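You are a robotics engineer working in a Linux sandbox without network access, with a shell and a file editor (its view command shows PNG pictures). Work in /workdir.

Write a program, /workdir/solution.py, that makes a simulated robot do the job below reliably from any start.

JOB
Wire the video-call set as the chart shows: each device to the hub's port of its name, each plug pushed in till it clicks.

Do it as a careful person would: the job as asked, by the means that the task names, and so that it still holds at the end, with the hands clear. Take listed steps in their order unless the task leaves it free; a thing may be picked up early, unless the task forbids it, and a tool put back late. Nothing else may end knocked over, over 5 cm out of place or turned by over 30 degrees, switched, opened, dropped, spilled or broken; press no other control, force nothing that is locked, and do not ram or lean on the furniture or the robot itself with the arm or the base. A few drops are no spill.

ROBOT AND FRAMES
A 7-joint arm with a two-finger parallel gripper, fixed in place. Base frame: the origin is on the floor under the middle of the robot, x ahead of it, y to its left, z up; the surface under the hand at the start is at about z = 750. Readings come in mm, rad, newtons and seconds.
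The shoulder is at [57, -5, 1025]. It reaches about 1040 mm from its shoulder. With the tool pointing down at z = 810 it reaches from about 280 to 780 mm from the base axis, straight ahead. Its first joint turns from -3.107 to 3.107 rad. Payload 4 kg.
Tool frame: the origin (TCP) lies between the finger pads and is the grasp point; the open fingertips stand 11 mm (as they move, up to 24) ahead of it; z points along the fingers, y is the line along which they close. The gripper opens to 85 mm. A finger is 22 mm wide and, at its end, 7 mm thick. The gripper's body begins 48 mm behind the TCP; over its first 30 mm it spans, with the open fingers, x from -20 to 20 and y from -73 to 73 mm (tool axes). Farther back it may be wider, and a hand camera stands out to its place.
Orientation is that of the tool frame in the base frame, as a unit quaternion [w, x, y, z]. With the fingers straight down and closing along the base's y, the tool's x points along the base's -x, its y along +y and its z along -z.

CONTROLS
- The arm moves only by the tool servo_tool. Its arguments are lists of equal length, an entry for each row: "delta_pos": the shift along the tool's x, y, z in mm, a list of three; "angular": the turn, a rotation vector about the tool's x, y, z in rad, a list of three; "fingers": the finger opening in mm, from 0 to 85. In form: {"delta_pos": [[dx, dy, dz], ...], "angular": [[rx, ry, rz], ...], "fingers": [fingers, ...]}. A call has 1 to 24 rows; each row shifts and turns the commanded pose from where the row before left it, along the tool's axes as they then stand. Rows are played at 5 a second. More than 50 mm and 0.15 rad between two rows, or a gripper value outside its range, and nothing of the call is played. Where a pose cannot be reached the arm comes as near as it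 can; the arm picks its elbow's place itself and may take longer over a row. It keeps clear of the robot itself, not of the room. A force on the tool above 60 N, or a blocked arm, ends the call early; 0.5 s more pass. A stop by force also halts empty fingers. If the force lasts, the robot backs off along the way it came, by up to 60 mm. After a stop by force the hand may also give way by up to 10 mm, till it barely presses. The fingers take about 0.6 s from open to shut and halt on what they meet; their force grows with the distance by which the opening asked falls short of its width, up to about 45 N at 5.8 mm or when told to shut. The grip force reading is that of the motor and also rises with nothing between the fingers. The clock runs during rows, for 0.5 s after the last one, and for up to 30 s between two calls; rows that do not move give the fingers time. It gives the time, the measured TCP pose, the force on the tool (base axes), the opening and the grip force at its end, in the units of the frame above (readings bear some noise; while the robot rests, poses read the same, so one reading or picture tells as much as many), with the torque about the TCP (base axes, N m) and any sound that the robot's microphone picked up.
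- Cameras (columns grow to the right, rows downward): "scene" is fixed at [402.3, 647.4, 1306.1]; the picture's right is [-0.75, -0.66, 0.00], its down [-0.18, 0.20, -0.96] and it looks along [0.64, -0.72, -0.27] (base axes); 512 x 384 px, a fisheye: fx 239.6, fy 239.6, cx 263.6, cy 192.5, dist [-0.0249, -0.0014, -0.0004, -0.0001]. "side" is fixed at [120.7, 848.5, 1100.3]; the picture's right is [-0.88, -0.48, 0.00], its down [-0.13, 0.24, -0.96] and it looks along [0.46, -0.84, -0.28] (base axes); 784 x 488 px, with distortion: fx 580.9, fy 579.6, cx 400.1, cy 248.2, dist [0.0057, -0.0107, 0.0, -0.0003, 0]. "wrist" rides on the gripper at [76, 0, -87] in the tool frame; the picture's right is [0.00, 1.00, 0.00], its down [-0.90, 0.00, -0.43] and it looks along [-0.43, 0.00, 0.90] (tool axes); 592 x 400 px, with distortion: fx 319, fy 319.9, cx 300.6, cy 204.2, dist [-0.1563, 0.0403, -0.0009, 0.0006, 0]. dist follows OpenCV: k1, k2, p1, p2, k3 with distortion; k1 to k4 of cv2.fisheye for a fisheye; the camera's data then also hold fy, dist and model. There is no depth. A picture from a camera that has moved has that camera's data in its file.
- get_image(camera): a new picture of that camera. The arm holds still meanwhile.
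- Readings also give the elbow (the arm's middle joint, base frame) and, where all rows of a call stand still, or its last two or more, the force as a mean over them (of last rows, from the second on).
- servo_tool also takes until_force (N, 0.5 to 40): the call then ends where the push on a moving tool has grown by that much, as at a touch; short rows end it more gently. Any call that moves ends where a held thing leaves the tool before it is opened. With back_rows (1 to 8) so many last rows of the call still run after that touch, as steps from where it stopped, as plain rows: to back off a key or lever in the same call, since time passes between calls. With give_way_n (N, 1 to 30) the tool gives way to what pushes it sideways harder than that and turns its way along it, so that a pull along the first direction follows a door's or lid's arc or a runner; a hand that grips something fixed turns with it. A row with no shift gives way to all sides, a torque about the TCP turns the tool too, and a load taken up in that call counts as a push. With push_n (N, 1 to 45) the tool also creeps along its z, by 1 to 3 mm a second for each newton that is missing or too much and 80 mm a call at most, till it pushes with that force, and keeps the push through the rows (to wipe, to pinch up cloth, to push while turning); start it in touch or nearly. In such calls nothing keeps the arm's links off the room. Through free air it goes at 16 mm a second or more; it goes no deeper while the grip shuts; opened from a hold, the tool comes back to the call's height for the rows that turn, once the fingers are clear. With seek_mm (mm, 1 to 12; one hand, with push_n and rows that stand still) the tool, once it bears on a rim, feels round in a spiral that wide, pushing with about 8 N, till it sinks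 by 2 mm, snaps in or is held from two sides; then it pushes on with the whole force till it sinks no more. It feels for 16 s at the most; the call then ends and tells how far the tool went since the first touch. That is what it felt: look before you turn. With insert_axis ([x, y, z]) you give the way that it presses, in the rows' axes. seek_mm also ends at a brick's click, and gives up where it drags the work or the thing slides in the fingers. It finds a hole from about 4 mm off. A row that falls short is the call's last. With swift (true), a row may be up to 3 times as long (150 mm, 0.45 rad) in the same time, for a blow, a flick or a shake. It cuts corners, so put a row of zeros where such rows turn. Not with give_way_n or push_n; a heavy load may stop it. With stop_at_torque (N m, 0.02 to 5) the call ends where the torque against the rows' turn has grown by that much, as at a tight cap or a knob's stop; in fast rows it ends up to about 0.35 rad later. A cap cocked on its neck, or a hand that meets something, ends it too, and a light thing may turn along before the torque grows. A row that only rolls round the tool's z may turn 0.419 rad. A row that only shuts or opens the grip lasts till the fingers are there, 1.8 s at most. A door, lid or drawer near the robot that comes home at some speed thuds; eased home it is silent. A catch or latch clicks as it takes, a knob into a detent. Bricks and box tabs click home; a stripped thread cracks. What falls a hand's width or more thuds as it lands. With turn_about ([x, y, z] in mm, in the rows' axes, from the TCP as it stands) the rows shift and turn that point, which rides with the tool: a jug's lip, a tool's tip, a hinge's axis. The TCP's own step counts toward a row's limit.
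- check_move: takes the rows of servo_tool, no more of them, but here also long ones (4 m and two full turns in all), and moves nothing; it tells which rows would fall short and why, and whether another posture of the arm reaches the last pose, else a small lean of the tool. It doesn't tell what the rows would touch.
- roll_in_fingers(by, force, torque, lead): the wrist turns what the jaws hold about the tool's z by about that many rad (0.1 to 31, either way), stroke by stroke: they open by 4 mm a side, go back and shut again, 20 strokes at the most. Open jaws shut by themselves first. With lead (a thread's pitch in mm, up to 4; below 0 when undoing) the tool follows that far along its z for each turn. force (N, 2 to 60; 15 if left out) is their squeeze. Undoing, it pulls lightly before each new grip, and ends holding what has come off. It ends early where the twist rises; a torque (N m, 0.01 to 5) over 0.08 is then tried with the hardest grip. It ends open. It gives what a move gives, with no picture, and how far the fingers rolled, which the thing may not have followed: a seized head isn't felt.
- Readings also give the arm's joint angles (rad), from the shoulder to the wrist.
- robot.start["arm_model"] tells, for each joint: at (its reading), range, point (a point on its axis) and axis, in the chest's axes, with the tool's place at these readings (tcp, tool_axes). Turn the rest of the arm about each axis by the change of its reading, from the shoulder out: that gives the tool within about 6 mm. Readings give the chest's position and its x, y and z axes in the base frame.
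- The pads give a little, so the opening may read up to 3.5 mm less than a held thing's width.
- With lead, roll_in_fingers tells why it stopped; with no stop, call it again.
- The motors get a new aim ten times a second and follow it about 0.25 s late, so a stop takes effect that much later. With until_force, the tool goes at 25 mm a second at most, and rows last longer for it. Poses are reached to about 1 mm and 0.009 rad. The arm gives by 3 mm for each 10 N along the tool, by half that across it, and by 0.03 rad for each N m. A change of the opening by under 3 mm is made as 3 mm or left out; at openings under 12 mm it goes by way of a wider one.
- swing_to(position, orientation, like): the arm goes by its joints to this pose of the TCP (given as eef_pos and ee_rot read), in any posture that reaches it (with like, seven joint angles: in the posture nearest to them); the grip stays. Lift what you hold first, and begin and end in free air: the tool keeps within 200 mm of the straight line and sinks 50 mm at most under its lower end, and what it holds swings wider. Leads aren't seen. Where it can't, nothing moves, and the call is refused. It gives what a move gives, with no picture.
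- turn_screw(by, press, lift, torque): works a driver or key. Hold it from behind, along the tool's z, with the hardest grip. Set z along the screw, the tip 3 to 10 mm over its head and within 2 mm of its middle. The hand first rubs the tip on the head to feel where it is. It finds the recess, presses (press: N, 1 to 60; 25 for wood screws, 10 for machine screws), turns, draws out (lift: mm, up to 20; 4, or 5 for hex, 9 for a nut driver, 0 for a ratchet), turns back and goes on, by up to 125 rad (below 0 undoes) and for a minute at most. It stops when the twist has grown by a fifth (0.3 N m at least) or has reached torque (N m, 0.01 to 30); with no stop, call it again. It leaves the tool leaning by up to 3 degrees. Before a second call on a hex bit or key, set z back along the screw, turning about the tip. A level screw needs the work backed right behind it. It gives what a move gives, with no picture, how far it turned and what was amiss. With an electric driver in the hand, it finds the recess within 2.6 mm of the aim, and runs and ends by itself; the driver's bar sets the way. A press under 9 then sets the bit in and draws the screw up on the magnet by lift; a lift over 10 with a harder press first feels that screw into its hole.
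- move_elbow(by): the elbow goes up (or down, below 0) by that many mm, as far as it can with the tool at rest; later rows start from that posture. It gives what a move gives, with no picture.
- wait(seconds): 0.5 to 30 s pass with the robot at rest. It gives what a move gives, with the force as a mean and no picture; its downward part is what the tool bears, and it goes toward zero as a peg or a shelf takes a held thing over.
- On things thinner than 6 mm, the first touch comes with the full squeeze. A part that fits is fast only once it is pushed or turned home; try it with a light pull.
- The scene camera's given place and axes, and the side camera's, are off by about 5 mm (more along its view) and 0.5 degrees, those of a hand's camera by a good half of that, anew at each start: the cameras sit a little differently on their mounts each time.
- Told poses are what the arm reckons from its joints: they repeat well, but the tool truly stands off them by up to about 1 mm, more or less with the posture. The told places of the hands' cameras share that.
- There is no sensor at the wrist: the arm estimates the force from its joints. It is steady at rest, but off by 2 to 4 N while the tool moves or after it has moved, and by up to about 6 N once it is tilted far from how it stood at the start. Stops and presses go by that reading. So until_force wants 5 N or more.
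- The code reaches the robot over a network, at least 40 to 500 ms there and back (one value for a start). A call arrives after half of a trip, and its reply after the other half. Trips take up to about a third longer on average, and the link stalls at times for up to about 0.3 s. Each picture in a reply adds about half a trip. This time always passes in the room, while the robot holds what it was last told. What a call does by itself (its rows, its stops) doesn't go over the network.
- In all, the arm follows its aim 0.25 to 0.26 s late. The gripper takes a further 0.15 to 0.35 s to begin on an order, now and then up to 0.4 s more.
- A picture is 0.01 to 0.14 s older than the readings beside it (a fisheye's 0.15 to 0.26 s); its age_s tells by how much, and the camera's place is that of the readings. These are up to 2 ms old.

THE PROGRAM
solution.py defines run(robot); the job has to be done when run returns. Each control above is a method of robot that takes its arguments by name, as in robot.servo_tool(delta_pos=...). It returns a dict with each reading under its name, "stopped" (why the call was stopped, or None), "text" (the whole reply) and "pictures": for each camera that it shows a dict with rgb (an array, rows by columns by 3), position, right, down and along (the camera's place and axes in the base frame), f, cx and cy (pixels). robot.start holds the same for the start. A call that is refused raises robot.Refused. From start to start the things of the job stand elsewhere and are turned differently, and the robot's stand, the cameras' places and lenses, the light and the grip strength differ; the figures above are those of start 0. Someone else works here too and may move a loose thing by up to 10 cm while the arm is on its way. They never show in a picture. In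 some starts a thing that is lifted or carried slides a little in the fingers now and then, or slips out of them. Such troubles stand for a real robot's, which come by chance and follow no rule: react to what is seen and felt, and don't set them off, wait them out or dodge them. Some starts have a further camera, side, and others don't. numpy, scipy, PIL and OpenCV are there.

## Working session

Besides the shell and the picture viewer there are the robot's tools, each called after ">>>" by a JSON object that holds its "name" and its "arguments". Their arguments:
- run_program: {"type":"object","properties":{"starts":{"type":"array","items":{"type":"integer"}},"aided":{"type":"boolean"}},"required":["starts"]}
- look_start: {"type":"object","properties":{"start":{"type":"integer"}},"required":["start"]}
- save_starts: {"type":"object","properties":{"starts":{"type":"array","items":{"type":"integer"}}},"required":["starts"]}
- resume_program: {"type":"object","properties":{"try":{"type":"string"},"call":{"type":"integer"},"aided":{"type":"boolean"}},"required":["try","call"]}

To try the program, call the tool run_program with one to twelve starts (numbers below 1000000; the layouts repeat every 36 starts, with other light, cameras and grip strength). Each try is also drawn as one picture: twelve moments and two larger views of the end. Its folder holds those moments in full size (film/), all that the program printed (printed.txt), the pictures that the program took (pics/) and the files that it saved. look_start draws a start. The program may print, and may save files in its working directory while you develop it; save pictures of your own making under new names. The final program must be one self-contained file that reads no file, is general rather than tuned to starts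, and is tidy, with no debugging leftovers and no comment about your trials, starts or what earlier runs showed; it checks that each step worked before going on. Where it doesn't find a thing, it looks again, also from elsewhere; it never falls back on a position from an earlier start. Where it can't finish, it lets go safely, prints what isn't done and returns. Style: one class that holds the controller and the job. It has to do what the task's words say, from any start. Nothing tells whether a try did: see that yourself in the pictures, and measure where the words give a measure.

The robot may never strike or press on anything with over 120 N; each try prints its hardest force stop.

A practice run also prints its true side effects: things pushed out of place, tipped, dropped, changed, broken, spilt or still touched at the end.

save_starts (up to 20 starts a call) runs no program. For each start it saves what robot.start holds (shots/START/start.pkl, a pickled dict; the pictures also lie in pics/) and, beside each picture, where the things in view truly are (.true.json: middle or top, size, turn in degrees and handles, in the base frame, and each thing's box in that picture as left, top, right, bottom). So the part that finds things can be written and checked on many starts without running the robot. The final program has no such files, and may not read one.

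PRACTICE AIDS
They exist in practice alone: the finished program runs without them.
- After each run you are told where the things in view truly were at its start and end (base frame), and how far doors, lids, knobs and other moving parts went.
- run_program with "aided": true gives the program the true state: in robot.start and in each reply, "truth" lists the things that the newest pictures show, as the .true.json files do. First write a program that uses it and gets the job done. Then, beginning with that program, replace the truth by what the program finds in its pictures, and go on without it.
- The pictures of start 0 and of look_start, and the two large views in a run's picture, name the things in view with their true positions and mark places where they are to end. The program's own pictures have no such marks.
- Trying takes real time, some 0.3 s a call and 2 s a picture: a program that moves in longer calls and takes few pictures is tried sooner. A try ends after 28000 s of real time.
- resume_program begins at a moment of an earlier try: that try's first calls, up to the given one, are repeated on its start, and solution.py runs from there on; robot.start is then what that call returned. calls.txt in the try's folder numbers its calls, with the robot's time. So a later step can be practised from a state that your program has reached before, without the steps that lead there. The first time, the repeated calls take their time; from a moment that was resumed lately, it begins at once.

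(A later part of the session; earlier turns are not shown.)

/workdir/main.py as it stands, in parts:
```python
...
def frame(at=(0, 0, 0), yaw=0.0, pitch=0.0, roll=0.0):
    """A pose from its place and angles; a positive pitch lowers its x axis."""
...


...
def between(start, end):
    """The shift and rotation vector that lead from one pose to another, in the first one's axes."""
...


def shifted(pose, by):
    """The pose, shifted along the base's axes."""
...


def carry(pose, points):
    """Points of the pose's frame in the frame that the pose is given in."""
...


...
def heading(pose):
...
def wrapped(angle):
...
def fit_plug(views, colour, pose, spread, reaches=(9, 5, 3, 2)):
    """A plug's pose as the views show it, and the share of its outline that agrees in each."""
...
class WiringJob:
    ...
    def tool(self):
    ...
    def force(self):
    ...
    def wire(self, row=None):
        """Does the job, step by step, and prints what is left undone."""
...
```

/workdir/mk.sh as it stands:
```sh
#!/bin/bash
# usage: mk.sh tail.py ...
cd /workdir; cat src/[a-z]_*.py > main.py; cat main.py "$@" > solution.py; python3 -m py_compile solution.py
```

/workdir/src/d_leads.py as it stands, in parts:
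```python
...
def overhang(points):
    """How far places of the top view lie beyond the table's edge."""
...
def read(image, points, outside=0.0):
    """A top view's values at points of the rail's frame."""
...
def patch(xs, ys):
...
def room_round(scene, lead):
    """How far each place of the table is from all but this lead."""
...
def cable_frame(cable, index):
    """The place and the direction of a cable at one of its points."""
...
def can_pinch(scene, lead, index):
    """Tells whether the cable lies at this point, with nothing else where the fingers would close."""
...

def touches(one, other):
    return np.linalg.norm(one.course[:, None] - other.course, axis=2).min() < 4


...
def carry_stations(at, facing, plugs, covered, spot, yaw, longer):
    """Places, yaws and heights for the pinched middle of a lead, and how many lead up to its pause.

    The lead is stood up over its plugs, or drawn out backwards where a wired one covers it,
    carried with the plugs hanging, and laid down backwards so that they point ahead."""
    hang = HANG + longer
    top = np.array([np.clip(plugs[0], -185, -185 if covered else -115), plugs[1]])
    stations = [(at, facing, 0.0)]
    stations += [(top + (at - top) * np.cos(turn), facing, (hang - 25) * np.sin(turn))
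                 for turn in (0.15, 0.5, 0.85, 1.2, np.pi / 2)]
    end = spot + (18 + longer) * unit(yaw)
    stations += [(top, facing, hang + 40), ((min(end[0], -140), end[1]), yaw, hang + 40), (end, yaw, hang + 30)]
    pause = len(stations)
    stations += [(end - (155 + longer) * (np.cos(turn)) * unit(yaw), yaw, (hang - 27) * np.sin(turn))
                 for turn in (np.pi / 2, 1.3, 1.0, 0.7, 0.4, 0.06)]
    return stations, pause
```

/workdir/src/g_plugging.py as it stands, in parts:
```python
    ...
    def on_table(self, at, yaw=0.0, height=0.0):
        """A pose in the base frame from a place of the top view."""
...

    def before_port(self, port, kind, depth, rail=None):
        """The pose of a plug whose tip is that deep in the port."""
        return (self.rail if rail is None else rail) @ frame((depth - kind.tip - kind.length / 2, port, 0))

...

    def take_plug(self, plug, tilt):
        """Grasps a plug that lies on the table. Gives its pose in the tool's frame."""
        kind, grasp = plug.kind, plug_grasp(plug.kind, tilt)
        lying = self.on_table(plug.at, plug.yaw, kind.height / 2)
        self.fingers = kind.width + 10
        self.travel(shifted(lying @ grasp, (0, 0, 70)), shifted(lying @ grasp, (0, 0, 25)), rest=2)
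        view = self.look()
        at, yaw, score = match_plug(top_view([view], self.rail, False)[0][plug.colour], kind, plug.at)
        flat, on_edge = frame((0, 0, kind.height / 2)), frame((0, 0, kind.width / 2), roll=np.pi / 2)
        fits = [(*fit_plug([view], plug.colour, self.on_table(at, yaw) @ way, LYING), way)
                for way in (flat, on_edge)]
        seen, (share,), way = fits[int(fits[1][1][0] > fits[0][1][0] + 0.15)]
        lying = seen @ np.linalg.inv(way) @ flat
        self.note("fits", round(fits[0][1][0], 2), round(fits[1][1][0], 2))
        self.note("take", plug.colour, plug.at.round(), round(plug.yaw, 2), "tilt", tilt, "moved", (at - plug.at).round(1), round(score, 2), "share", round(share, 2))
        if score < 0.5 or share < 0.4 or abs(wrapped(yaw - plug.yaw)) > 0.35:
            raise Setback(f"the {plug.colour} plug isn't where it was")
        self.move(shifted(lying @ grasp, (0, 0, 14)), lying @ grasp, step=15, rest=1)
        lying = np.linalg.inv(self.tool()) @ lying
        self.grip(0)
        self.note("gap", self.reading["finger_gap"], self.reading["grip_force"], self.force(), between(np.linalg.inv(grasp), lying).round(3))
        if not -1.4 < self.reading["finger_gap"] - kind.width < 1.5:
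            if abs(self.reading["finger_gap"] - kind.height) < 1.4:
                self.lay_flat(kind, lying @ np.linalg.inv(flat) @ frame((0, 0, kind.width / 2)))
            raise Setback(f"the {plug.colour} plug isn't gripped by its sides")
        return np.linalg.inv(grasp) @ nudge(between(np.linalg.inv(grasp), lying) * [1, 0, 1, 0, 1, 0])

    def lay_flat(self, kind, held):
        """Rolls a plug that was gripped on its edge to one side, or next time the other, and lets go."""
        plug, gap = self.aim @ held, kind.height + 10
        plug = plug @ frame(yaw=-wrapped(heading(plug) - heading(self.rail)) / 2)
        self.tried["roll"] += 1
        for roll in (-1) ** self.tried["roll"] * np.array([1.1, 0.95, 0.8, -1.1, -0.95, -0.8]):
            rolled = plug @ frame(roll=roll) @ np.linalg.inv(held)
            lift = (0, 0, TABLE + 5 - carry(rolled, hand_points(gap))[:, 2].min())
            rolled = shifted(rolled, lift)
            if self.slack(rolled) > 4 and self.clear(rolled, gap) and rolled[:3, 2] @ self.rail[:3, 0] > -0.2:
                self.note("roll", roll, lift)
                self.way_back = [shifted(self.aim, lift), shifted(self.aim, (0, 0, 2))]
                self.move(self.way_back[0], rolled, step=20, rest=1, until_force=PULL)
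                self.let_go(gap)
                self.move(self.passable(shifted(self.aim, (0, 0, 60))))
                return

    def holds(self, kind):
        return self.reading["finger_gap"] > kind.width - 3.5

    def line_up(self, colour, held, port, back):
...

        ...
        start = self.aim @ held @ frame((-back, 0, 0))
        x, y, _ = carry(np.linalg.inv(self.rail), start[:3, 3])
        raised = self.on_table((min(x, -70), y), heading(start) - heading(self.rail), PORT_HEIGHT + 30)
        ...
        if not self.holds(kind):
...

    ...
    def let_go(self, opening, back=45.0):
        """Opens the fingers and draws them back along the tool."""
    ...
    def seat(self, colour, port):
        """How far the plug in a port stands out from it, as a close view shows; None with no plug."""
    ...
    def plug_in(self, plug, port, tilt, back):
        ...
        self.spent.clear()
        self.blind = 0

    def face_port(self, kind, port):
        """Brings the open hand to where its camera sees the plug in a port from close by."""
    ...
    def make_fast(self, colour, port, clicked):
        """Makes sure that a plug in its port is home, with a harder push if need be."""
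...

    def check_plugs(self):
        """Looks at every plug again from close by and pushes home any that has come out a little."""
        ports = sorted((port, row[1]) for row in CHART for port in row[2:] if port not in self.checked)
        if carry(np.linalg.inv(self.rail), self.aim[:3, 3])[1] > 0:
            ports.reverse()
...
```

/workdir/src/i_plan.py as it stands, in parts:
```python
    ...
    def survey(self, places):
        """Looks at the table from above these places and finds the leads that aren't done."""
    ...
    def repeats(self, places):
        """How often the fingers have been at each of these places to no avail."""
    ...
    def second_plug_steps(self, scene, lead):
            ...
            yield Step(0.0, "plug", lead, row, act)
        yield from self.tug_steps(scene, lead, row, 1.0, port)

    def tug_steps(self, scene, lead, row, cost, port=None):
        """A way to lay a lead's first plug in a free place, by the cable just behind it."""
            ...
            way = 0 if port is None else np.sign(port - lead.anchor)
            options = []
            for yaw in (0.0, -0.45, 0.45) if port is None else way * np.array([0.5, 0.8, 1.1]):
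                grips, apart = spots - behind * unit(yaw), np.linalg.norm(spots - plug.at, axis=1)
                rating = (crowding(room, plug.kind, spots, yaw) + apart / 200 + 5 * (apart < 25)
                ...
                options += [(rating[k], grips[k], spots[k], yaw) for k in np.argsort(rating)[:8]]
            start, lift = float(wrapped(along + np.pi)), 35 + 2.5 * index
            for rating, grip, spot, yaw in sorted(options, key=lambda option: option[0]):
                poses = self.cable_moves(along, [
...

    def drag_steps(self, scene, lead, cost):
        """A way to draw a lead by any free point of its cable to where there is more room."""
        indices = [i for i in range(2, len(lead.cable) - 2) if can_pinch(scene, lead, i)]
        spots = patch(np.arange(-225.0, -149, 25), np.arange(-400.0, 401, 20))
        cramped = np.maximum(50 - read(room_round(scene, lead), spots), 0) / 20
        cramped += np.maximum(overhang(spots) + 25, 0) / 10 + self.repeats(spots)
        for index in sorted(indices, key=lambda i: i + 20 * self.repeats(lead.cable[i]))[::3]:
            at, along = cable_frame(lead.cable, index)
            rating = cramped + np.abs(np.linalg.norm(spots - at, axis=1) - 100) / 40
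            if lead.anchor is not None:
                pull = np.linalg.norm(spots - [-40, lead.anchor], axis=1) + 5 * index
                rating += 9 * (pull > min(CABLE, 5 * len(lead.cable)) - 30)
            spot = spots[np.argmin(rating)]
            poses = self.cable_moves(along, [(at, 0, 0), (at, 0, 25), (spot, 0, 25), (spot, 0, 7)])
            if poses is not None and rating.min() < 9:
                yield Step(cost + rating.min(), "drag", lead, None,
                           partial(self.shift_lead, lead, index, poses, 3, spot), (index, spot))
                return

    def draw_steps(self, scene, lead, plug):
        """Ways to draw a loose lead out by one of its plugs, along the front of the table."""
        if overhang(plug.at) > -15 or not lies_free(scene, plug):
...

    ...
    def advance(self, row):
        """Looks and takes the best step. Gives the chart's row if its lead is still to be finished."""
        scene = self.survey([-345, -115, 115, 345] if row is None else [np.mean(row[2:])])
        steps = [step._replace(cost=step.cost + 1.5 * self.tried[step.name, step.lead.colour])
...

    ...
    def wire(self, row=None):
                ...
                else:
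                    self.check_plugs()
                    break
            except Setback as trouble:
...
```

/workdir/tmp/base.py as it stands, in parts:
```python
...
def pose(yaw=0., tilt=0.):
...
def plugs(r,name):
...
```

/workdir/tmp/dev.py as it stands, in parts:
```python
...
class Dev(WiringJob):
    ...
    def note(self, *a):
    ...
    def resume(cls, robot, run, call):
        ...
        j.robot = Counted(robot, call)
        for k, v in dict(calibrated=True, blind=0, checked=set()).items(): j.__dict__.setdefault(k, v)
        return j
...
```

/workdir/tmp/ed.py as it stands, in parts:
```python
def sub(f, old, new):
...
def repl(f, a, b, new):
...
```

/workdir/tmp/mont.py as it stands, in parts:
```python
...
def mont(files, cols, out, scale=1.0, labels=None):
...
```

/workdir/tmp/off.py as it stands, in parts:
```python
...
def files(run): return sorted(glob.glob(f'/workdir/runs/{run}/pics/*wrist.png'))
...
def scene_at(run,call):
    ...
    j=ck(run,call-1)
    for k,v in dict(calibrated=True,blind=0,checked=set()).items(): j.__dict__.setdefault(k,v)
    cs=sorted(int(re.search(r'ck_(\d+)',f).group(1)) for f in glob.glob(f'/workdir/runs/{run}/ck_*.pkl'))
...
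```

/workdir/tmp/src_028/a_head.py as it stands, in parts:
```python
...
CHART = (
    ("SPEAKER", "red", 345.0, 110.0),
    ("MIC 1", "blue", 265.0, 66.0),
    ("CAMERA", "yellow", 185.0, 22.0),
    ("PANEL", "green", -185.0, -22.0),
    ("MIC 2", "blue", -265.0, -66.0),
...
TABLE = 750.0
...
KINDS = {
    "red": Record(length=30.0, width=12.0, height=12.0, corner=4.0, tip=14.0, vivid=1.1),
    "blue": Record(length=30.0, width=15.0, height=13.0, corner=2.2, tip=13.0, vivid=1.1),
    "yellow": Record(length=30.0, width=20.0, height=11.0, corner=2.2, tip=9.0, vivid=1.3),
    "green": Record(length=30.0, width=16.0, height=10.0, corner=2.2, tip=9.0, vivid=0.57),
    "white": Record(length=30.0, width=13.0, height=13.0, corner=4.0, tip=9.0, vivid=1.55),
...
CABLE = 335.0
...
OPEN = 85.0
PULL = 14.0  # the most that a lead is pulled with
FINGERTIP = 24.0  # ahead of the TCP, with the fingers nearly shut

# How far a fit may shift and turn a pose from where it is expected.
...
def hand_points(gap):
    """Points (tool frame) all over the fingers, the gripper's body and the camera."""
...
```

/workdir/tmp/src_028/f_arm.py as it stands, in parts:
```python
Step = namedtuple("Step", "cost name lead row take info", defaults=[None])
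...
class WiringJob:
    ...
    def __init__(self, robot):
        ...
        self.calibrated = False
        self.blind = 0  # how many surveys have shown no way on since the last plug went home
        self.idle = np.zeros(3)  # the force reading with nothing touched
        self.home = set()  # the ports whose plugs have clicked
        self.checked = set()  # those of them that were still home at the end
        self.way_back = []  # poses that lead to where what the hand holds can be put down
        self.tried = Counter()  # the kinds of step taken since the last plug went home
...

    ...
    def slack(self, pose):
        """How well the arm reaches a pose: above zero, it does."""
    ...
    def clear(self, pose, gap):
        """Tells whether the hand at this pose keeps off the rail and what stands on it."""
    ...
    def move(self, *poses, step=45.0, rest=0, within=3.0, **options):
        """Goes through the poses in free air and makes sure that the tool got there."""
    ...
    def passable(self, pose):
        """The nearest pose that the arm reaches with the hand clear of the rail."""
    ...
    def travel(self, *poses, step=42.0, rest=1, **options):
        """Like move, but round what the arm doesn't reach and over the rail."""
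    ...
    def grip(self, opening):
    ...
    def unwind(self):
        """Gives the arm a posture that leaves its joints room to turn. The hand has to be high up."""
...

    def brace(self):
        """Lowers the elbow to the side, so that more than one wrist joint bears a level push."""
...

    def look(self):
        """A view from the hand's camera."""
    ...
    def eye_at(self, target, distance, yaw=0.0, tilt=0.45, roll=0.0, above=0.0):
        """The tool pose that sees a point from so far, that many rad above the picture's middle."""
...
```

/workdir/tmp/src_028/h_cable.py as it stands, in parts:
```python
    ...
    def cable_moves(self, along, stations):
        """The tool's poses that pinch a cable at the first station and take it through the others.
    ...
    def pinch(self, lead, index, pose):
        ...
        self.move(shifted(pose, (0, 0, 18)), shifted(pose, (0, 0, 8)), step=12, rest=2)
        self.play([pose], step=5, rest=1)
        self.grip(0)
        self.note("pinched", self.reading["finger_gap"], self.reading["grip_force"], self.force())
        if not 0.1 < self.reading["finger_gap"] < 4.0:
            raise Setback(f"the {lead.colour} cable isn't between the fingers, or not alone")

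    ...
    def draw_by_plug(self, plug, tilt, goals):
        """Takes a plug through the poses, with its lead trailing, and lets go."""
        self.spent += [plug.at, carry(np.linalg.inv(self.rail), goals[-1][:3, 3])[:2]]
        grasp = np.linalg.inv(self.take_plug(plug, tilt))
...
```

View /workdir/tmp/a.png

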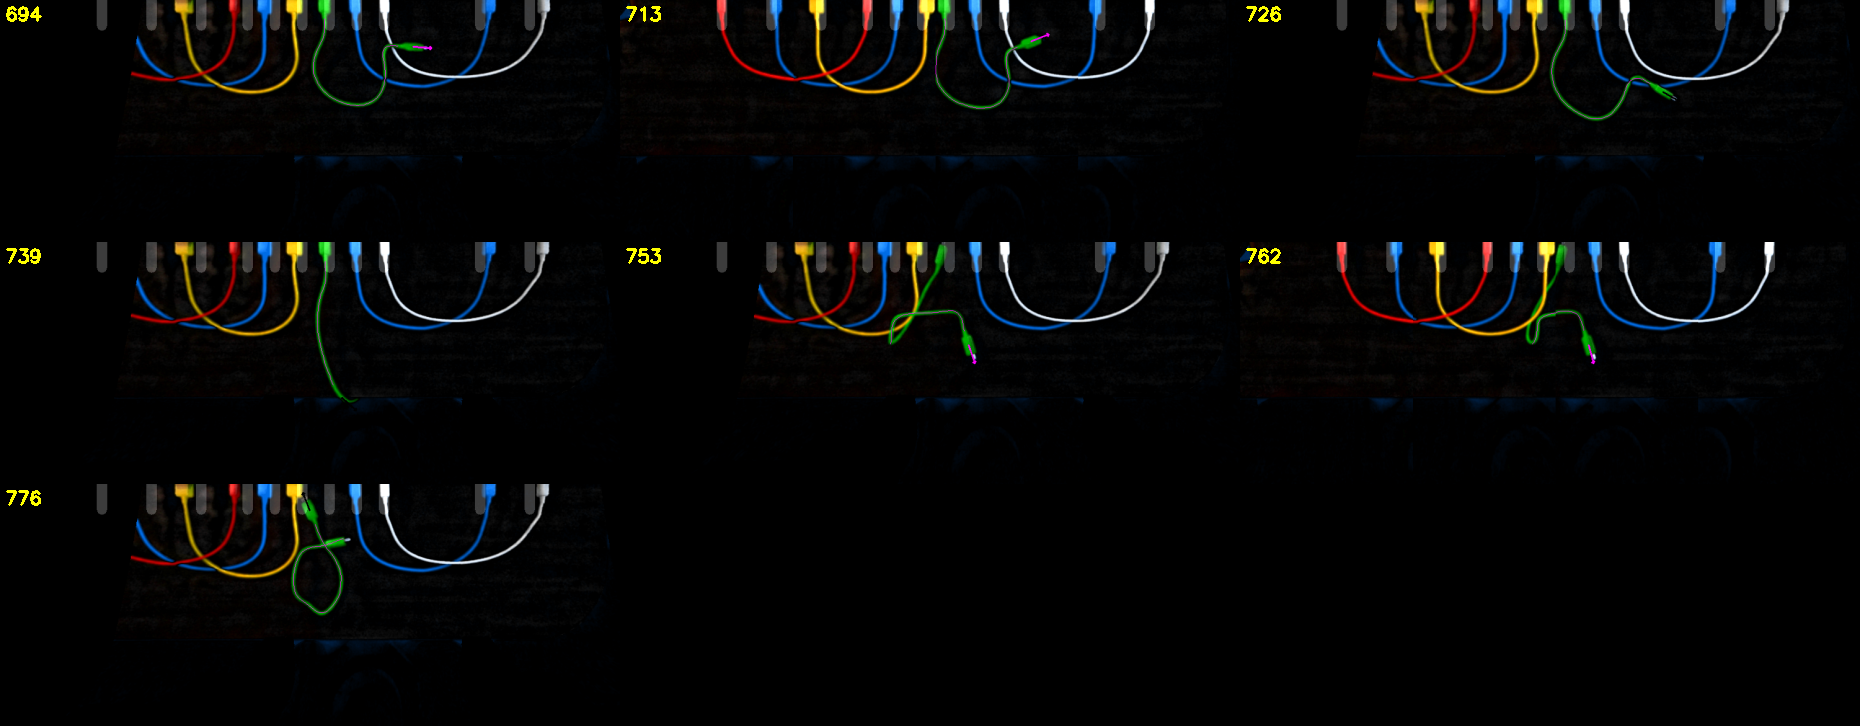

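```bash
cd /workdir/tmp && sed -n '1,2p;735,752p' ../runs/030_start28/calls.txt | cut -c1-120; cat > res.py <<'E'

class Film(Dev):
    def play(self, poses, step=45.0, rest=0, **o):
        ran = super().play(poses, step, rest, **o)
        for cam in ("wrist", "scene"):
            p = self.robot.inner.get_image(camera=cam)["pictures"][cam]
            cv2.imwrite(f"f_{self.robot.calls}_{cam}.png", np.asarray(p["rgb"])[..., ::-1])
        return ran
    def rise(self):
        if self.rounds > 1:
            self.aim = self.tool()
            for k in range(3):
                self.play([shifted(self.aim, (0, 0, 35))], until_force=10)
                self.note(self.force(), self.reading["stopped"])
            raise RuntimeError("end")
        super().rise()

def run(robot):
    j = Film.resume(robot, "030_start28", 736)
    j.rounds, j.limit = 0, 3
    try:
        j.wire(j.row)
    except Exception as e:
        j.note(traceback.format_exc()); print(repr(e))
E
cd .. && ./mk.sh tmp/dev.py tmp/res.py
```

```text
1 9.4 s swing_to
2 12.0 s servo_tool
735 1371.4 s servo_tool
736 1372.8 s servo_tool
737 1374.2 s servo_tool
738 1376.8 s servo_tool
739 1376.9 s get_image
740 1380.3 s servo_tool
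741 1380.4 s get_image
742 1382.2 s servo_tool
743 1383.3 s servo_tool
744 1384.9 s servo_tool
745 1390.5 s servo_tool
746 1392.1 s servo_tool
747 1393.5 s servo_tool
748 1395.1 s servo_tool
749 1396.4 s servo_tool
750 1399.0 s servo_tool
751 1405.3 s swing_to
752 1407.2 s servo_tool
```

>>> {"name": "resume_program", "arguments": {"try": "030_start28", "call": 736}}

```text
start 28: the program ran to its end; ended at 1406 s after 44 calls; force stops 0; side effects: call panel lead is still touched; picture: runs/031_start28/film.png
truly, at the start (base frame, mm): red lead middle [516.0, -75.0, 753.0]; red plug middle [585.0, 3.0, 756.0], turned -57.0 degrees; red plug middle [615.0, -45.0, 756.0], turned -57.0 degrees; blue lead middle [510.0, 60.0, 753.0]; blue plug middle [576.0, 123.0, 756.0], turned -65.0 degrees; blue plug middle [620.0, 89.0, 756.0], turned -66.0 degrees; yellow lead middle [482.0, 438.0, 752.0]; yellow plug middle [581.0, 416.0, 755.0], turned -118.0 degrees; yellow plug middle [554.0, 367.0, 755.0], turned -118.0 degrees; green lead middle [535.0, -288.0, 754.0]; green plug middle [634.0, -287.0, 755.0], turned -107.0 degrees; green plug middle [624.0, -342.0, 755.0], turned -105.0 degrees; blue lead middle [545.0, -199.0, 753.0]; blue plug middle [646.0, -173.0, 756.0], turned -89.0 degrees; blue plug middle [644.0, -230.0, 757.0], turned -94.0 degrees; white lead middle [511.0, 165.0, 753.0]
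truly, at the end (base frame, mm): red lead middle [614.0, 278.0, 772.0]; red plug middle [699.0, 395.0, 786.0], turned -90.0 degrees; red plug middle [699.0, 160.0, 786.0], turned -91.0 degrees; blue lead middle [609.0, 216.0, 766.0]; blue plug middle [699.0, 315.0, 786.0], turned -89.0 degrees; blue plug middle [698.0, 116.0, 786.0], turned -91.0 degrees; yellow lead middle [605.0, 154.0, 767.0]; yellow plug middle [697.0, 235.0, 786.0], turned -90.0 degrees; yellow plug middle [696.0, 72.0, 786.0], turned -91.0 degrees; green lead middle [560.0, 15.0, 841.0]; green plug middle [486.0, -2.0, 769.0], turned 16.0 degrees; green plug middle [696.0, 29.0, 788.0], turned 87.0 degrees; blue lead middle [609.0, -116.0, 765.0]; blue plug middle [698.0, -17.0, 786.0], turned -88.0 degrees; blue plug middle [698.0, -215.0, 786.0], turned -91.0 degrees; white lead middle [614.0, -176.0, 769.0]
RuntimeError('end')
```

```bash
cd /workdir/tmp && cut -c1-200 ../runs/031_start28/log.txt | head -16; python3 -c "
from off import *
fs=sorted(glob.glob('/workdir/runs/031_start28/f_*_wrist.png'))[-9:]
mont(fs,3,'a.png',1.0,[f.split('/')[-1][2:5] for f in fs])
"
```

```text
[1373 #736] checkpoint [-345.0, -265.0, -110.0, -66.0, -22.0, 22.0, 66.0, 110.0, 185.0, 265.0, 345.0]
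[1377 #739] joints [-0.127, 0.253, 0.017, 1.662, -0.052, 0.983, 0.168]
[1377 #739] scene [('green', [([-251.0, -42.0], -2.3, 0.0)], 42, ['PANEL'], -22.0)]
[1377 #739] steps [(7.2, 'tug', 'green', 'PANEL'), (8.6, 'drag', 'green', None)] (3, array([-160.,  -50.]), -0.8)
[1381 #741] pinch green [-217.  -22.] shift [ 2.9 -7.4] 0.93
[1387 #744] pinched 1.9 39.0 [1.03 0.52 2.88]
[1394 #746] carried 1.9 [ 0.71 -0.64 -0.66]
[1400 #749] checkpoint [-345.0, -265.0, -110.0, -66.0, -22.0, 22.0, 66.0, 110.0, 185.0, 265.0, 345.0]
[1402 #750] [ 8.3 -2.6 -2.3] None
[1404 #751] [ 7.1 -1.1 -4.5] stopped in row 1: the force on the tool changed by as much as was asked; the commanded pose now lies on the row's line, as far along as the tool got
[1406 #752] [ 8.5 -0.3 -6.3] stopped in row 1: the force on the tool changed by as much as was asked; the commanded pose now lies on the row's line, as far along as the tool got
[1406 #752] Traceback (most recent call last):
  File "solution.py", line 1614, in run
    j.wire(j.row)
    ~~~~~~^^^^^^^
  File "solution.py", line 1519, in wire
```

View /workdir/tmp/a.png

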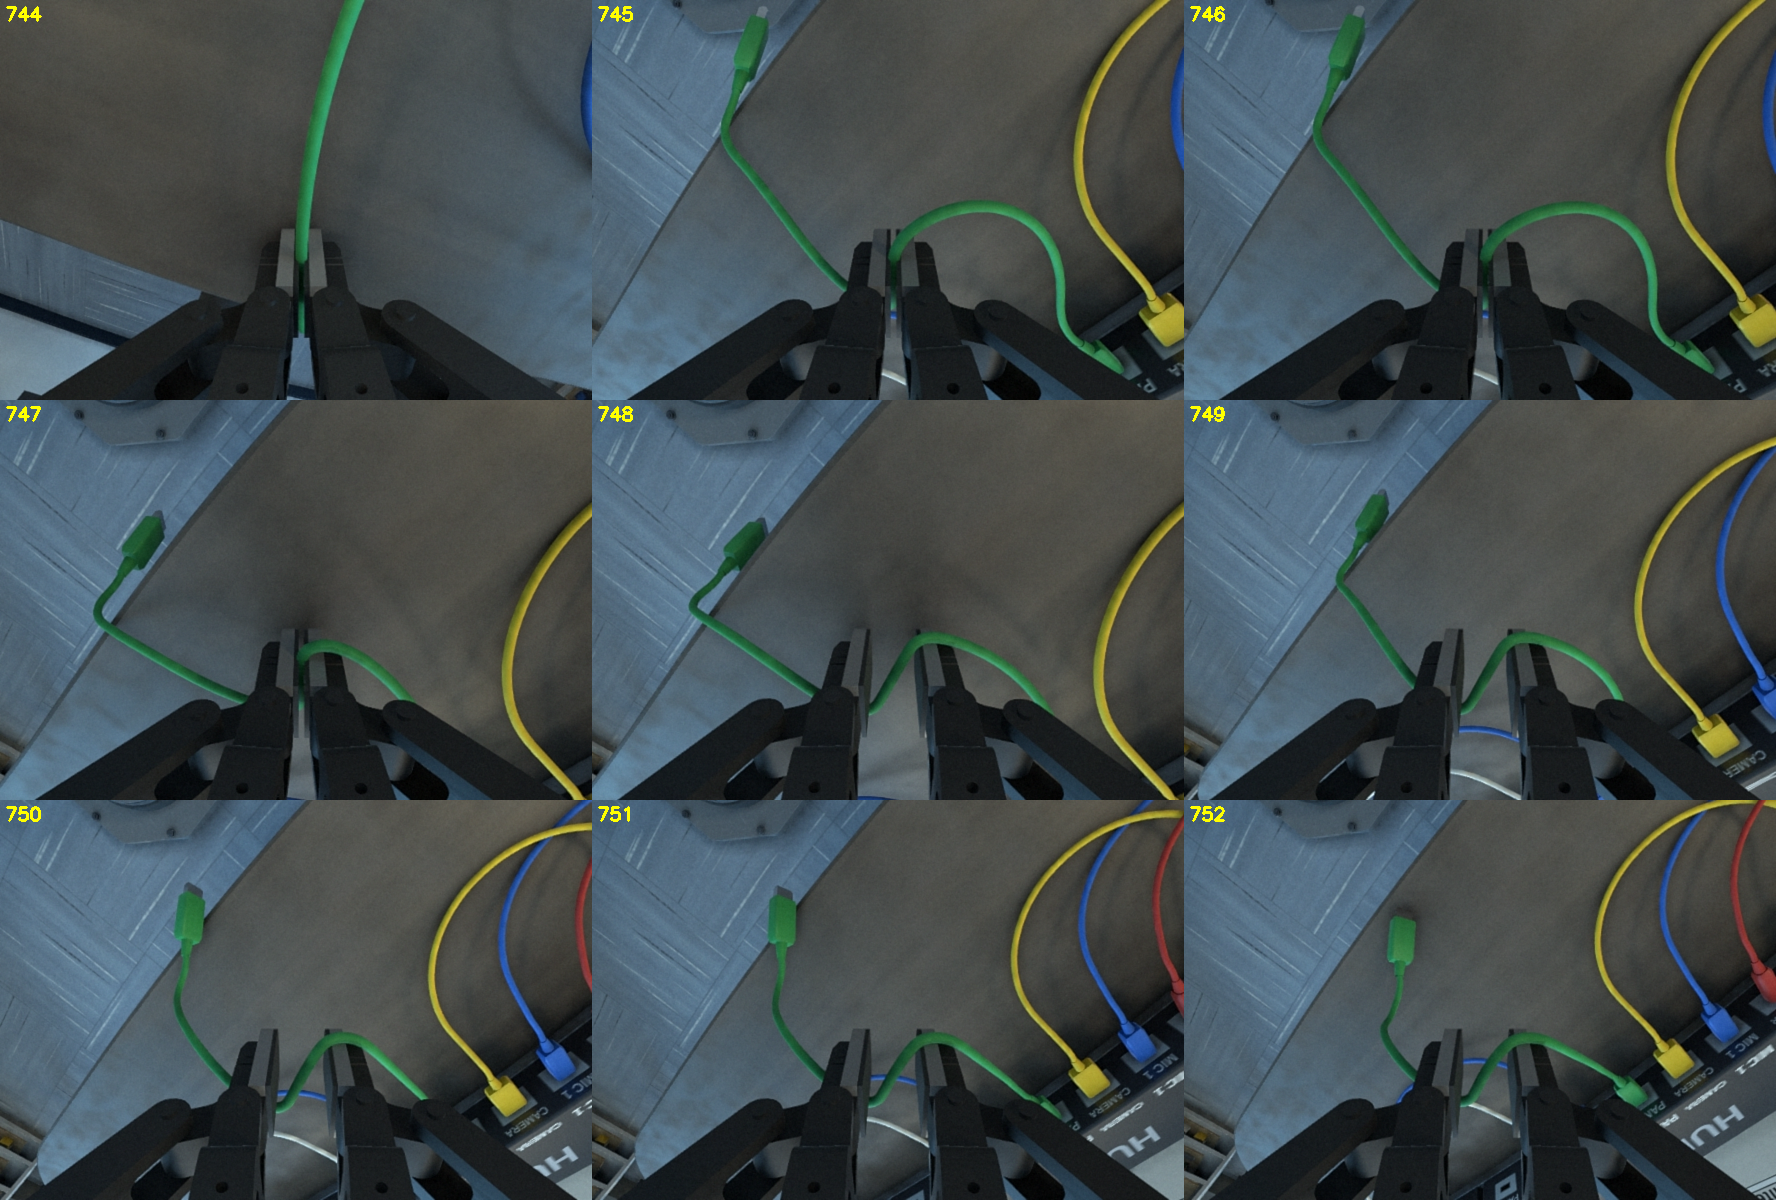

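```bash
cd /workdir/tmp && cat > e.py <<'E'
from ed import *
# 1 covered leads come out the way they lie
sub('d_leads.py','''    top = np.array([np.clip(plugs[0], -185, -185 if covered else -115), plugs[1]])
''','''    x, y = (at[0], at[1] if abs(facing) > 0.9 else plugs[1]) if covered else plugs
    top = np.array([np.clip(x, -185, -115), y])
''')
sub('d_leads.py','or drawn out backwards where a wired one covers it,','or drawn out the way it lies where a wired one covers it,')
# 2 tug turn limit
sub('i_plan.py','''            options = []
            for yaw in (0.0, -0.45, 0.45) if port is None else way * np.array([0.5, 0.8, 1.1]):
''','''            start, lift, options = float(wrapped(along + np.pi)), 35 + 2.5 * index, []
            wanted = (0.0, -0.45, 0.45) if port is None else way * np.array([0.5, 0.8, 1.1])
            for yaw in np.unique(np.clip(wanted, start - TWIST, start + TWIST)):
''')
sub('i_plan.py','''            start, lift = float(wrapped(along + np.pi)), 35 + 2.5 * index
            for rating, grip''','''            for rating, grip''')
sub('a_head.py','''PULL = 14.0  # the most that a lead is pulled with
''','''PULL = 14.0  # the most that a lead is pulled with
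TWIST = 1.3  # the most that a lying cable is turned by; more would wind it round the fingers
''')
# 3 rise
repl('f_arm.py','    def rise(self):','    def brace(self):','''    def rise(self):
        """Takes the empty hand straight up, out of reach of the leads, and unwinds the arm.

        Where a cable holds on to a finger, the hand comes down a little and turns to and fro."""
        for turn in (0.0, 1.2, -2.4, 2.4, -1.2):
            self.aim = self.tool()
            if self.aim[2, 3] > TABLE + 190:
                break
            with suppress(Setback):
                if turn:
                    self.note("CAUGHT", turn)
                    lower = shifted(self.aim, (0, 0, min(0, TABLE + 80 - self.aim[2, 3])))
                    self.move(lower, lower @ frame(yaw=turn), within=8, until_force=PULL)
            with suppress(Setback):
                top = self.passable(shifted(self.aim, (0, 0, TABLE + 210 - self.aim[2, 3])))
                self.travel(top, within=8, **(dict(until_force=10) if self.entangled else {}))
        self.aim, self.entangled = self.tool(), False
        self.unwind()

''')
sub('f_arm.py','''        self.way_back = []  # poses''','''        self.entangled = False  # whether a cable may still cling to the fingers
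        self.way_back = []  # poses''')
sub('h_cable.py','''        self.play([pose], step=5, rest=1)
        self.grip(0)
''','''        self.play([pose], step=5, rest=1)
        self.entangled = True
        self.grip(0)
''')
# 4 anchors
repl('g_plugging.py','    def check_plugs(self):',None,'''    def check_plugs(self, ports):
        """Looks at these plugs again from close by and pushes home any that has come out a little."""
        colours = {port: row[1] for row in CHART for port in row[2:]}
        for port in sorted(ports, reverse=bool(self.place()[1] > 0)):
            self.face_port(KINDS[colours[port]], port)
            out, _ = self.seat(colours[port], port)
            if out is None or out > 2.0:
                self.make_fast(colours[port], port, False)
            self.checked.add(port)
''')
sub('g_plugging.py','''    def before_port(self''','''    def place(self, pose=None):
        """The place of a pose, or of the hand, in the top view."""
        return carry(np.linalg.inv(self.rail), (self.aim if pose is None else pose)[:3, 3])[:2]

    def before_port(self''')
sub('g_plugging.py','''x, y, _ = carry(np.linalg.inv(self.rail), start[:3, 3])''','''x, y = self.place(start)''')
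sub('h_cable.py','''carry(np.linalg.inv(self.rail), goals[-1][:3, 3])[:2]''','''self.place(goals[-1])''')
sub('i_plan.py','''if carry(np.linalg.inv(self.rail), self.aim[:3, 3])[1] > 0:''','''if self.place()[1] > 0:''')
sub('i_plan.py','''                    self.check_plugs()
''','''                    self.check_plugs(self.home - self.checked)
''')
sub('i_plan.py','''        scene = self.survey([-345''','''        self.checked.clear()
        self.fruitless += 1
        if self.fruitless % 4 == 0:
            self.rise()
            self.check_plugs([port for _, _, *ports in CHART for port in ports
                              if port in self.home and not self.home.issuperset(ports)])
        scene = self.survey([-345''')
sub('g_plugging.py','''        self.blind = 0
''','''        self.blind = self.fruitless = 0
''')
sub('f_arm.py','''        self.blind = 0  # how many surveys have shown no way on since the last plug went home
''','''        self.fruitless = 0  # how many surveys there have been since the last plug went home
        self.blind = 0  # how many of them have shown no way on
''')
# 5 lay flat further from the rail
repl('g_plugging.py','    def lay_flat(self','    def holds(self','''    def lay_flat(self, kind, held):
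        """Rolls a plug that was gripped on its edge to one side, or next time the other, and lets go."""
        plug, gap = self.aim @ held, kind.height + 10
        plug = self.on_table((-175, self.place(plug)[1]), wrapped(heading(plug) - heading(self.rail)) / 2)
        self.tried["roll"] += 1
        for roll in (-1) ** self.tried["roll"] * np.array([1.1, 0.95, 0.8, -1.1, -0.95, -0.8]):
            rolled = plug @ frame(roll=roll) @ np.linalg.inv(held)
            rolled = shifted(rolled, (0, 0, TABLE + 5 - carry(rolled, hand_points(gap))[:, 2].min()))
            if self.slack(rolled) > 4 and self.clear(rolled, gap) and rolled[:3, 2] @ self.rail[:3, 0] > -0.2:
                self.note("roll", roll, rolled[:3, 3])
                self.way_back, self.entangled = [shifted(self.aim, (0, 0, up)) for up in (50, 2)], True
                self.travel(self.way_back[0], shifted(rolled, (0, 0, 20)), rolled, step=20, until_force=PULL)
                self.let_go(gap)
                return

''')
# 6 hanging ends
repl('i_plan.py','    def drag_steps(self','    def draw_steps(self','''    def drag_steps(self, scene, lead, cost):
        """A way to draw a lead by any free point of its cable to more room, or back onto the table."""
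        indices = [i for i in range(2, len(lead.cable) - 2) if can_pinch(scene, lead, i)]
        nearest, far = (-100, 140) if dangles(lead) else (-150, 100)
        spots = patch(nearest - np.arange(0.0, 76, 25), np.arange(-400.0, 401, 20))
        cramped = np.maximum(50 - read(room_round(scene, lead), spots), 0) / 20
        cramped += np.maximum(overhang(spots) + 25, 0) / 10 + self.repeats(spots)
        for index in sorted(indices, key=lambda i: i + 20 * self.repeats(lead.cable[i]))[::3]:
            at, along = cable_frame(lead.cable, index)
            rating = cramped + np.abs(np.linalg.norm(spots - at, axis=1) - far) / 40
            if lead.anchor is not None:
                pull = np.linalg.norm(spots - [-40, lead.anchor], axis=1) + 5 * index
                rating += 9 * (pull > min(CABLE, 5 * len(lead.cable)) - 30)
            spot = spots[np.argmin(rating)]
            poses = self.cable_moves(along, [(at, 0, 0), (at, 0, 35), (spot, 0, 35), (spot, 0, 7)])
            if poses is not None and rating.min() < 9:
                yield Step(cost + rating.min(), "drag", lead, None,
                           partial(self.shift_lead, lead, index, poses, 3, spot), (index, spot))
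                return

''')
sub('d_leads.py','''def touches(one, other):''','''def dangles(lead):
    """Tells whether a lead's first plug seems to hang over the table's edge."""
    return lead.plugs[0].score == 0 and overhang(lead.plugs[0].at) > -25


def touches(one, other):''')
sub('i_plan.py','''        yield from self.tug_steps(scene, lead, row, 1.0, port)
''','''        yield from self.drag_steps(scene, lead, 0.0) if dangles(lead) else self.tug_steps(scene, lead, row, 1.0, port)
''')
# 7 side look
sub('g_plugging.py','''        self.travel(shifted(lying @ grasp, (0, 0, 70)), shifted(lying @ grasp, (0, 0, 25)), rest=2)
        view = self.look()
''','''        aside = self.look_from_the_side(lying)
        self.travel(shifted(lying @ grasp, (0, 0, 70)), shifted(lying @ grasp, (0, 0, 25)), rest=2)
        view = self.look()
''')
sub('g_plugging.py','''        self.note("fits", round(fits[0][1][0], 2), round(fits[1][1][0], 2))
''','''        self.note("fits", round(fits[0][1][0], 2), round(fits[1][1][0], 2))
        if aside:
            both, shares = fit_plug([view, *aside], plug.colour, seen, [4, 4, 5, 0.15, 0.25, 0.15], (12, 9, 7, 5, 3, 2))
            self.note("3d", plug.colour, between(seen, both).round(3).tolist(), np.round(shares, 2).tolist())
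''')
sub('g_plugging.py','''    def take_plug(self''','''    def look_from_the_side(self, lying):
        """A list with a slanting view of a plug, which shows how high it lies, if the arm gets one."""
        poses = [self.eye_at(lying[:3, 3], 200, heading(lying), tilt, roll, 0.15)
                 for tilt in (0.45, 0.7, 0.2) for roll in (0.6, -0.6)]
        poses = [pose for pose in poses if self.slack(pose) > 10 and self.clear(pose, 60.0)]
        if not poses:
            return []
        self.travel(max(poses[:2], key=lambda pose: pose[0, 2]), rest=2)
        return [self.look()]

    def take_plug(self''')
E
python3 e.py && sed -i 's/dict(calibrated=True, blind=0, checked=set())/dict(calibrated=True, blind=0, checked=set(), fruitless=0, entangled=False)/; s/dict(calibrated=True,blind=0,checked=set())/dict(calibrated=True,blind=0,checked=set(),fruitless=0,entangled=False)/' dev.py off.py && ./res.sh 028_start28 647 10
```

```text
(no output)
```

>>> {"name": "resume_program", "arguments": {"try": "028_start28", "call": 647}}

```text
start 28: the program ran to its end; ended at 1476 s after 160 calls; force stops 0; side effects: none; picture: runs/032_start28/film.png
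truly, at the start (base frame, mm): red lead middle [516.0, -75.0, 753.0]; red plug middle [585.0, 3.0, 756.0], turned -57.0 degrees; red plug middle [615.0, -45.0, 756.0], turned -57.0 degrees; blue lead middle [510.0, 60.0, 753.0]; blue plug middle [576.0, 123.0, 756.0], turned -65.0 degrees; blue plug middle [620.0, 89.0, 756.0], turned -66.0 degrees; yellow lead middle [482.0, 438.0, 752.0]; yellow plug middle [581.0, 416.0, 755.0], turned -118.0 degrees; yellow plug middle [554.0, 367.0, 755.0], turned -118.0 degrees; green lead middle [535.0, -288.0, 754.0]; green plug middle [634.0, -287.0, 755.0], turned -107.0 degrees; green plug middle [624.0, -342.0, 755.0], turned -105.0 degrees; blue lead middle [545.0, -199.0, 753.0]; blue plug middle [646.0, -173.0, 756.0], turned -89.0 degrees; blue plug middle [644.0, -230.0, 757.0], turned -94.0 degrees; white lead middle [511.0, 165.0, 753.0]
truly, at the end (base frame, mm): red lead middle [614.0, 278.0, 772.0]; red plug middle [699.0, 395.0, 786.0], turned -90.0 degrees; red plug middle [699.0, 160.0, 786.0], turned -91.0 degrees; blue lead middle [609.0, 216.0, 766.0]; blue plug middle [699.0, 315.0, 786.0], turned -89.0 degrees; blue plug middle [698.0, 116.0, 786.0], turned -91.0 degrees; yellow lead middle [605.0, 154.0, 767.0]; yellow plug middle [697.0, 235.0, 786.0], turned -90.0 degrees; yellow plug middle [696.0, 72.0, 786.0], turned -91.0 degrees; green lead middle [606.0, -54.0, 770.0]; green plug middle [696.0, -135.0, 787.0], turned 90.0 degrees; green plug middle [696.0, 27.0, 786.0], turned 91.0 degrees; blue lead middle [609.0, -116.0, 765.0]; blue plug middle [698.0, -17.0, 786.0], turned -88.0 degrees; blue plug middle [698.0, -215.0, 786.0], turned -91.0 degrees; white lead middle [615.0, -178.0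, 770.0]
All six leads are wired.
home 12 rounds 7 setbacks 3
```

```bash
cd /workdir/tmp && cut -c1-200 ../runs/032_start28/log.txt | grep -vE "joints|checkpoint" | head -60; python3 -c "
from off import *
import re
run='032_start28'
calls=[int(re.search(r'#(\d+)',l).group(1)) for l in open(f'/workdir/runs/{run}/log.txt') if '] fits' in l]
print(calls)
cs=[int(l.split()[0]) for l in open(f'/workdir/runs/{run}/calls.txt') if 'get_image' in l and int(l.split()[0])>647]
fs=files(run)[-len(cs):]
sel=[k+d for k,c in enumerate(cs) if c in calls for d in (-1,0,1)]
mont([fs[k] for k in sel],3,'a.png',0.9,[cs[k] for k in sel])
"
```

```text
[1217 #650] scene [('green', [([-198.0, -154.0], -1.5, 1.1)], 65, ['PANEL'], -22.0)]
[1217 #650] steps [(0.0, 'plug', 'green', 'PANEL'), (1.2, 'tug', 'green', 'PANEL'), (4.5, 'plug', 'green', 'PANEL'), (8.0, 'drag', 'green', None)] None
[1224 #654] fits 0.54 0.13
[1224 #654] 3d green [-1.633, 0.055, 5.895, 0.199, 0.463, -0.034] [0.82, 0.78]
[1224 #654] take green [-198. -154.] -1.46 tilt 0.6 moved [ 1.5 -0.5] 1.16 share 0.54
[1228 #656] gap 16.0 39.0 [1.15 0.49 1.25] [ 0.762 -0.371  0.277  0.002 -0.    -0.005]
[1233 #659] in hand [ 0.14  -0.255  0.     0.    -0.    -0.012] 0.72 free [ 0.042 -0.023  0.757  0.    -0.049 -0.002] 0.74 rail [ 0.141  0.14  -0.075  0.001 -0.     0.   ] 106
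[1236 #661] probe 0 1.1 tip [ 4.7 -0.3  1.8] F [-0.2 -0.9  0.1]
[1238 #662]   push [ 6.  -0.1  1.1] tip [ 4.8 -0.5  1.8] F [-10.2  -0.1   4.4] rot [-0.001 -0.009  0.002] 16.0 []
[1239 #663]   push [10.  -0.1  2.3] tip [ 4.8 -0.9  1.9] F [-17.    0.    6.4] rot [ 0.    -0.017  0.   ] 16.0 []
[1241 #664]   push [14.  -0.1  3.8] tip [ 7.  -1.   4.4] F [-20.9   0.1   6.7] rot [ 0.005  0.    -0.003] 16.0 []
[1242 #665]   push [18.  -0.1  5.4] tip [ 7.  -1.2  4.3] F [-26.6   0.8   7.8] rot [-0.004 -0.006  0.005] 16.0 []
[1243 #666]   push [22. -0.  7.] tip [ 7.  -1.2  4.1] F [-31.2   0.8   9.4] rot [ 0.004 -0.021  0.001] 16.0 []
[1245 #667]   push [26.   0.1  8.8] tip [ 7.1 -1.2  4.2] F [-31.5   1.3  11. ] rot [-0.001 -0.013  0.002] 16.0 []
[1246 #668]   push [30.   0.3 10.9] tip [ 7.1 -1.2  4.1] F [-32.7   1.2  11.9] rot [ 0.001 -0.017 -0.002] 16.0 []
[1248 #669]   push [34.   0.4 13. ] tip [ 7.2 -1.3  4.2] F [-33.3   1.9  11.9] rot [-0.006 -0.013  0.005] 16.0 []
[1249 #670]   push [38.   0.6 15.2] tip [ 6.9 -1.   3.9] F [-33.3   1.2  13. ] rot [ 0.003 -0.019 -0.003] 16.0 []
[1251 #671]    STOP 'stopped in row 4: the arm was blocked; the commanded pose is now the measured one' eef_pos: [679.4, -135.4, 811.4] / contact_force: [-2.8, -0.8, 0.9] / mean force: [-34.3, 3.12, 1
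[1251 #671]   push [42.   0.8 17.5] tip [ 6.6 -1.1  4. ] F [-35.    2.   14.6] rot [-0.003 -0.015  0.003] 16.0 []
[1255 #675] seat green -185.0 5.6 0.64
[1265 #682] sleeve 1.0 0.0 [-0.1  0.   0.1]
[1270 #685] sleeve 4.0 0.0 [-0.1  0.2 -0.3]
[1274 #688] sleeve -2.0 0.0 [ 0.2 -0.1  0.2]
[1280 #693] seat green -185.0 -0.0 0.0
[1280 #693] SETBACK the green plug isn't in its port
[1291 #703] scene [('green', [([-20.0, -167.0], -1.0, 0.7)], 68, ['PANEL'], -22.0)]
[1291 #703] steps [(1.5, 'tug', 'green', 'PANEL'), (8.0, 'drag', 'green', None)] (28, array([ -70., -190.]), -1.1)
[1296 #705] pinch green [-150. -108.] shift [0.5 0.2] 0.85
[1302 #708] pinched 2.4 38.5 [0.79 0.34 4.12]
[1309 #710] carried 2.4 [-1.46 -1.21  1.13]
[1323 #716] scene [('green', [([-76.0, -162.0], -1.8, 0.8)], 66, ['PANEL'], -22.0)]
[1323 #716] steps [(1.5, 'plug', 'green', 'PANEL'), (2.9, 'tug', 'green', 'PANEL'), (6.3, 'plug', 'green', 'PANEL'), (8.0, 'drag', 'green', None)] None
[1330 #720] fits 0.19 0.63
[1330 #720] 3d green [0.472, -8.837, -0.239, 0.138, -0.018, -0.26] [0.95, 0.87]
[1330 #720] take green [ -76. -162.] -1.81 tilt 0.5 moved [-1.5  3. ] 0.87 share 0.63
[1334 #722] gap 10.4 39.2 [0.63 0.44 1.05] [-0.235  0.72   0.164 -0.001  0.     0.003]
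[1334 #722] roll -0.8 [539.48996106 -90.84390668 794.99706412]
[1344 #725] SETBACK the green plug isn't gripped by its sides
[1353 #729] seat green -22.0 0.3 0.93
[1364 #738] scene [('green', [([-204.0, -158.0], -2.1, 1.1)], 66, ['PANEL'], -22.0)]
[1364 #738] steps [(2.7, 'tug', 'green', 'PANEL'), (8.1, 'plug', 'green', 'PANEL'), (8.1, 'drag', 'green', None)] (3, array([-200., -120.]), -0.5395482054459577)
[1370 #740] pinch green [-185. -122.] shift [ 1.4 -0.4] 0.64
[1375 #743] pinched 2.4 38.8 [-0.03 -1.17  2.04]
[1382 #745] carried 2.4 [ 3.14 -0.24 -1.31]
[1393 #751] scene [('green', [([-226.0, -142.0], -1.5, 1.2)], 66, ['PANEL'], -22.0)]
[1393 #751] steps [(3.0, 'plug', 'green', 'PANEL'), (4.3, 'tug', 'green', 'PANEL'), (7.5, 'plug', 'green', 'PANEL'), (8.1, 'drag', 'green', None)] None
[1402 #755] fits 0.9 0.13
[1402 #755] 3d green [-0.337, 0.029, 1.754, 0.029, 0.192, -0.002] [0.92, 0.85]
[1402 #755] take green [-226. -142.] -1.51 tilt 0.6 moved [ 1.  -0.5] 1.27 share 0.9
[1405 #757] gap 16.0 38.5 [1.08 1.24 0.76] [-0.225 -0.42   0.435 -0.001  0.003  0.001]
[1411 #760] in hand [ 2.536 -0.498  0.    -0.     0.     0.008] 0.77 free [-0.052 -0.015  0.67  -0.    -0.004  0.003] 0.77 rail [ 0.142  0.149 -0.216  0.001  0.     0.   ] 106
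[1415 #763] probe 0 1.1 tip [3.1 0.2 1.3] F [-0.4 -1.6 -0.2]
[1417 #764]   push [ 6.  -0.2  1.1] tip [ 4.6 -0.5  1.5] F [-7.9 -0.8  1.3] rot [-0.002  0.     0.001] 16.0 []
[1418 #765]   push [10.  -0.3  1.9] tip [ 5.  -0.5  1.4] F [-13.6   0.1   3.3] rot [-0.    -0.004 -0.   ] 16.0 []
[1419 #766]   push [14.  -0.3  3. ] tip [ 6.1 -0.7  1.2] F [-20.5   0.9   4.3] rot [-0.    -0.011 -0.   ] 16.0 []
[1421 #767]   push [18.  -0.2  4.3] tip [ 7.  -0.6  0.7] F [-24.6   1.2   2.9] rot [-0.    -0.011 -0.   ] 16.0 []
[1422 #768]   push [22.  -0.   5.4] tip [ 9.1 -0.8 -0.2] F [-26.3   0.8   1.6] rot [ 0.004 -0.006 -0.001] 16.0 []
[1424 #769]   push [26.   0.1  6.3] tip [10.6 -1.  -0.9] F [-30.4   1.7   1.4] rot [-0.    -0.004 -0.   ] 16.0 ['snap']
[1428 #773] seat green -185.0 0.2 0.91
[1430 #775] seat white -345.0 0.5 0.79
[654, 720, 755]
```

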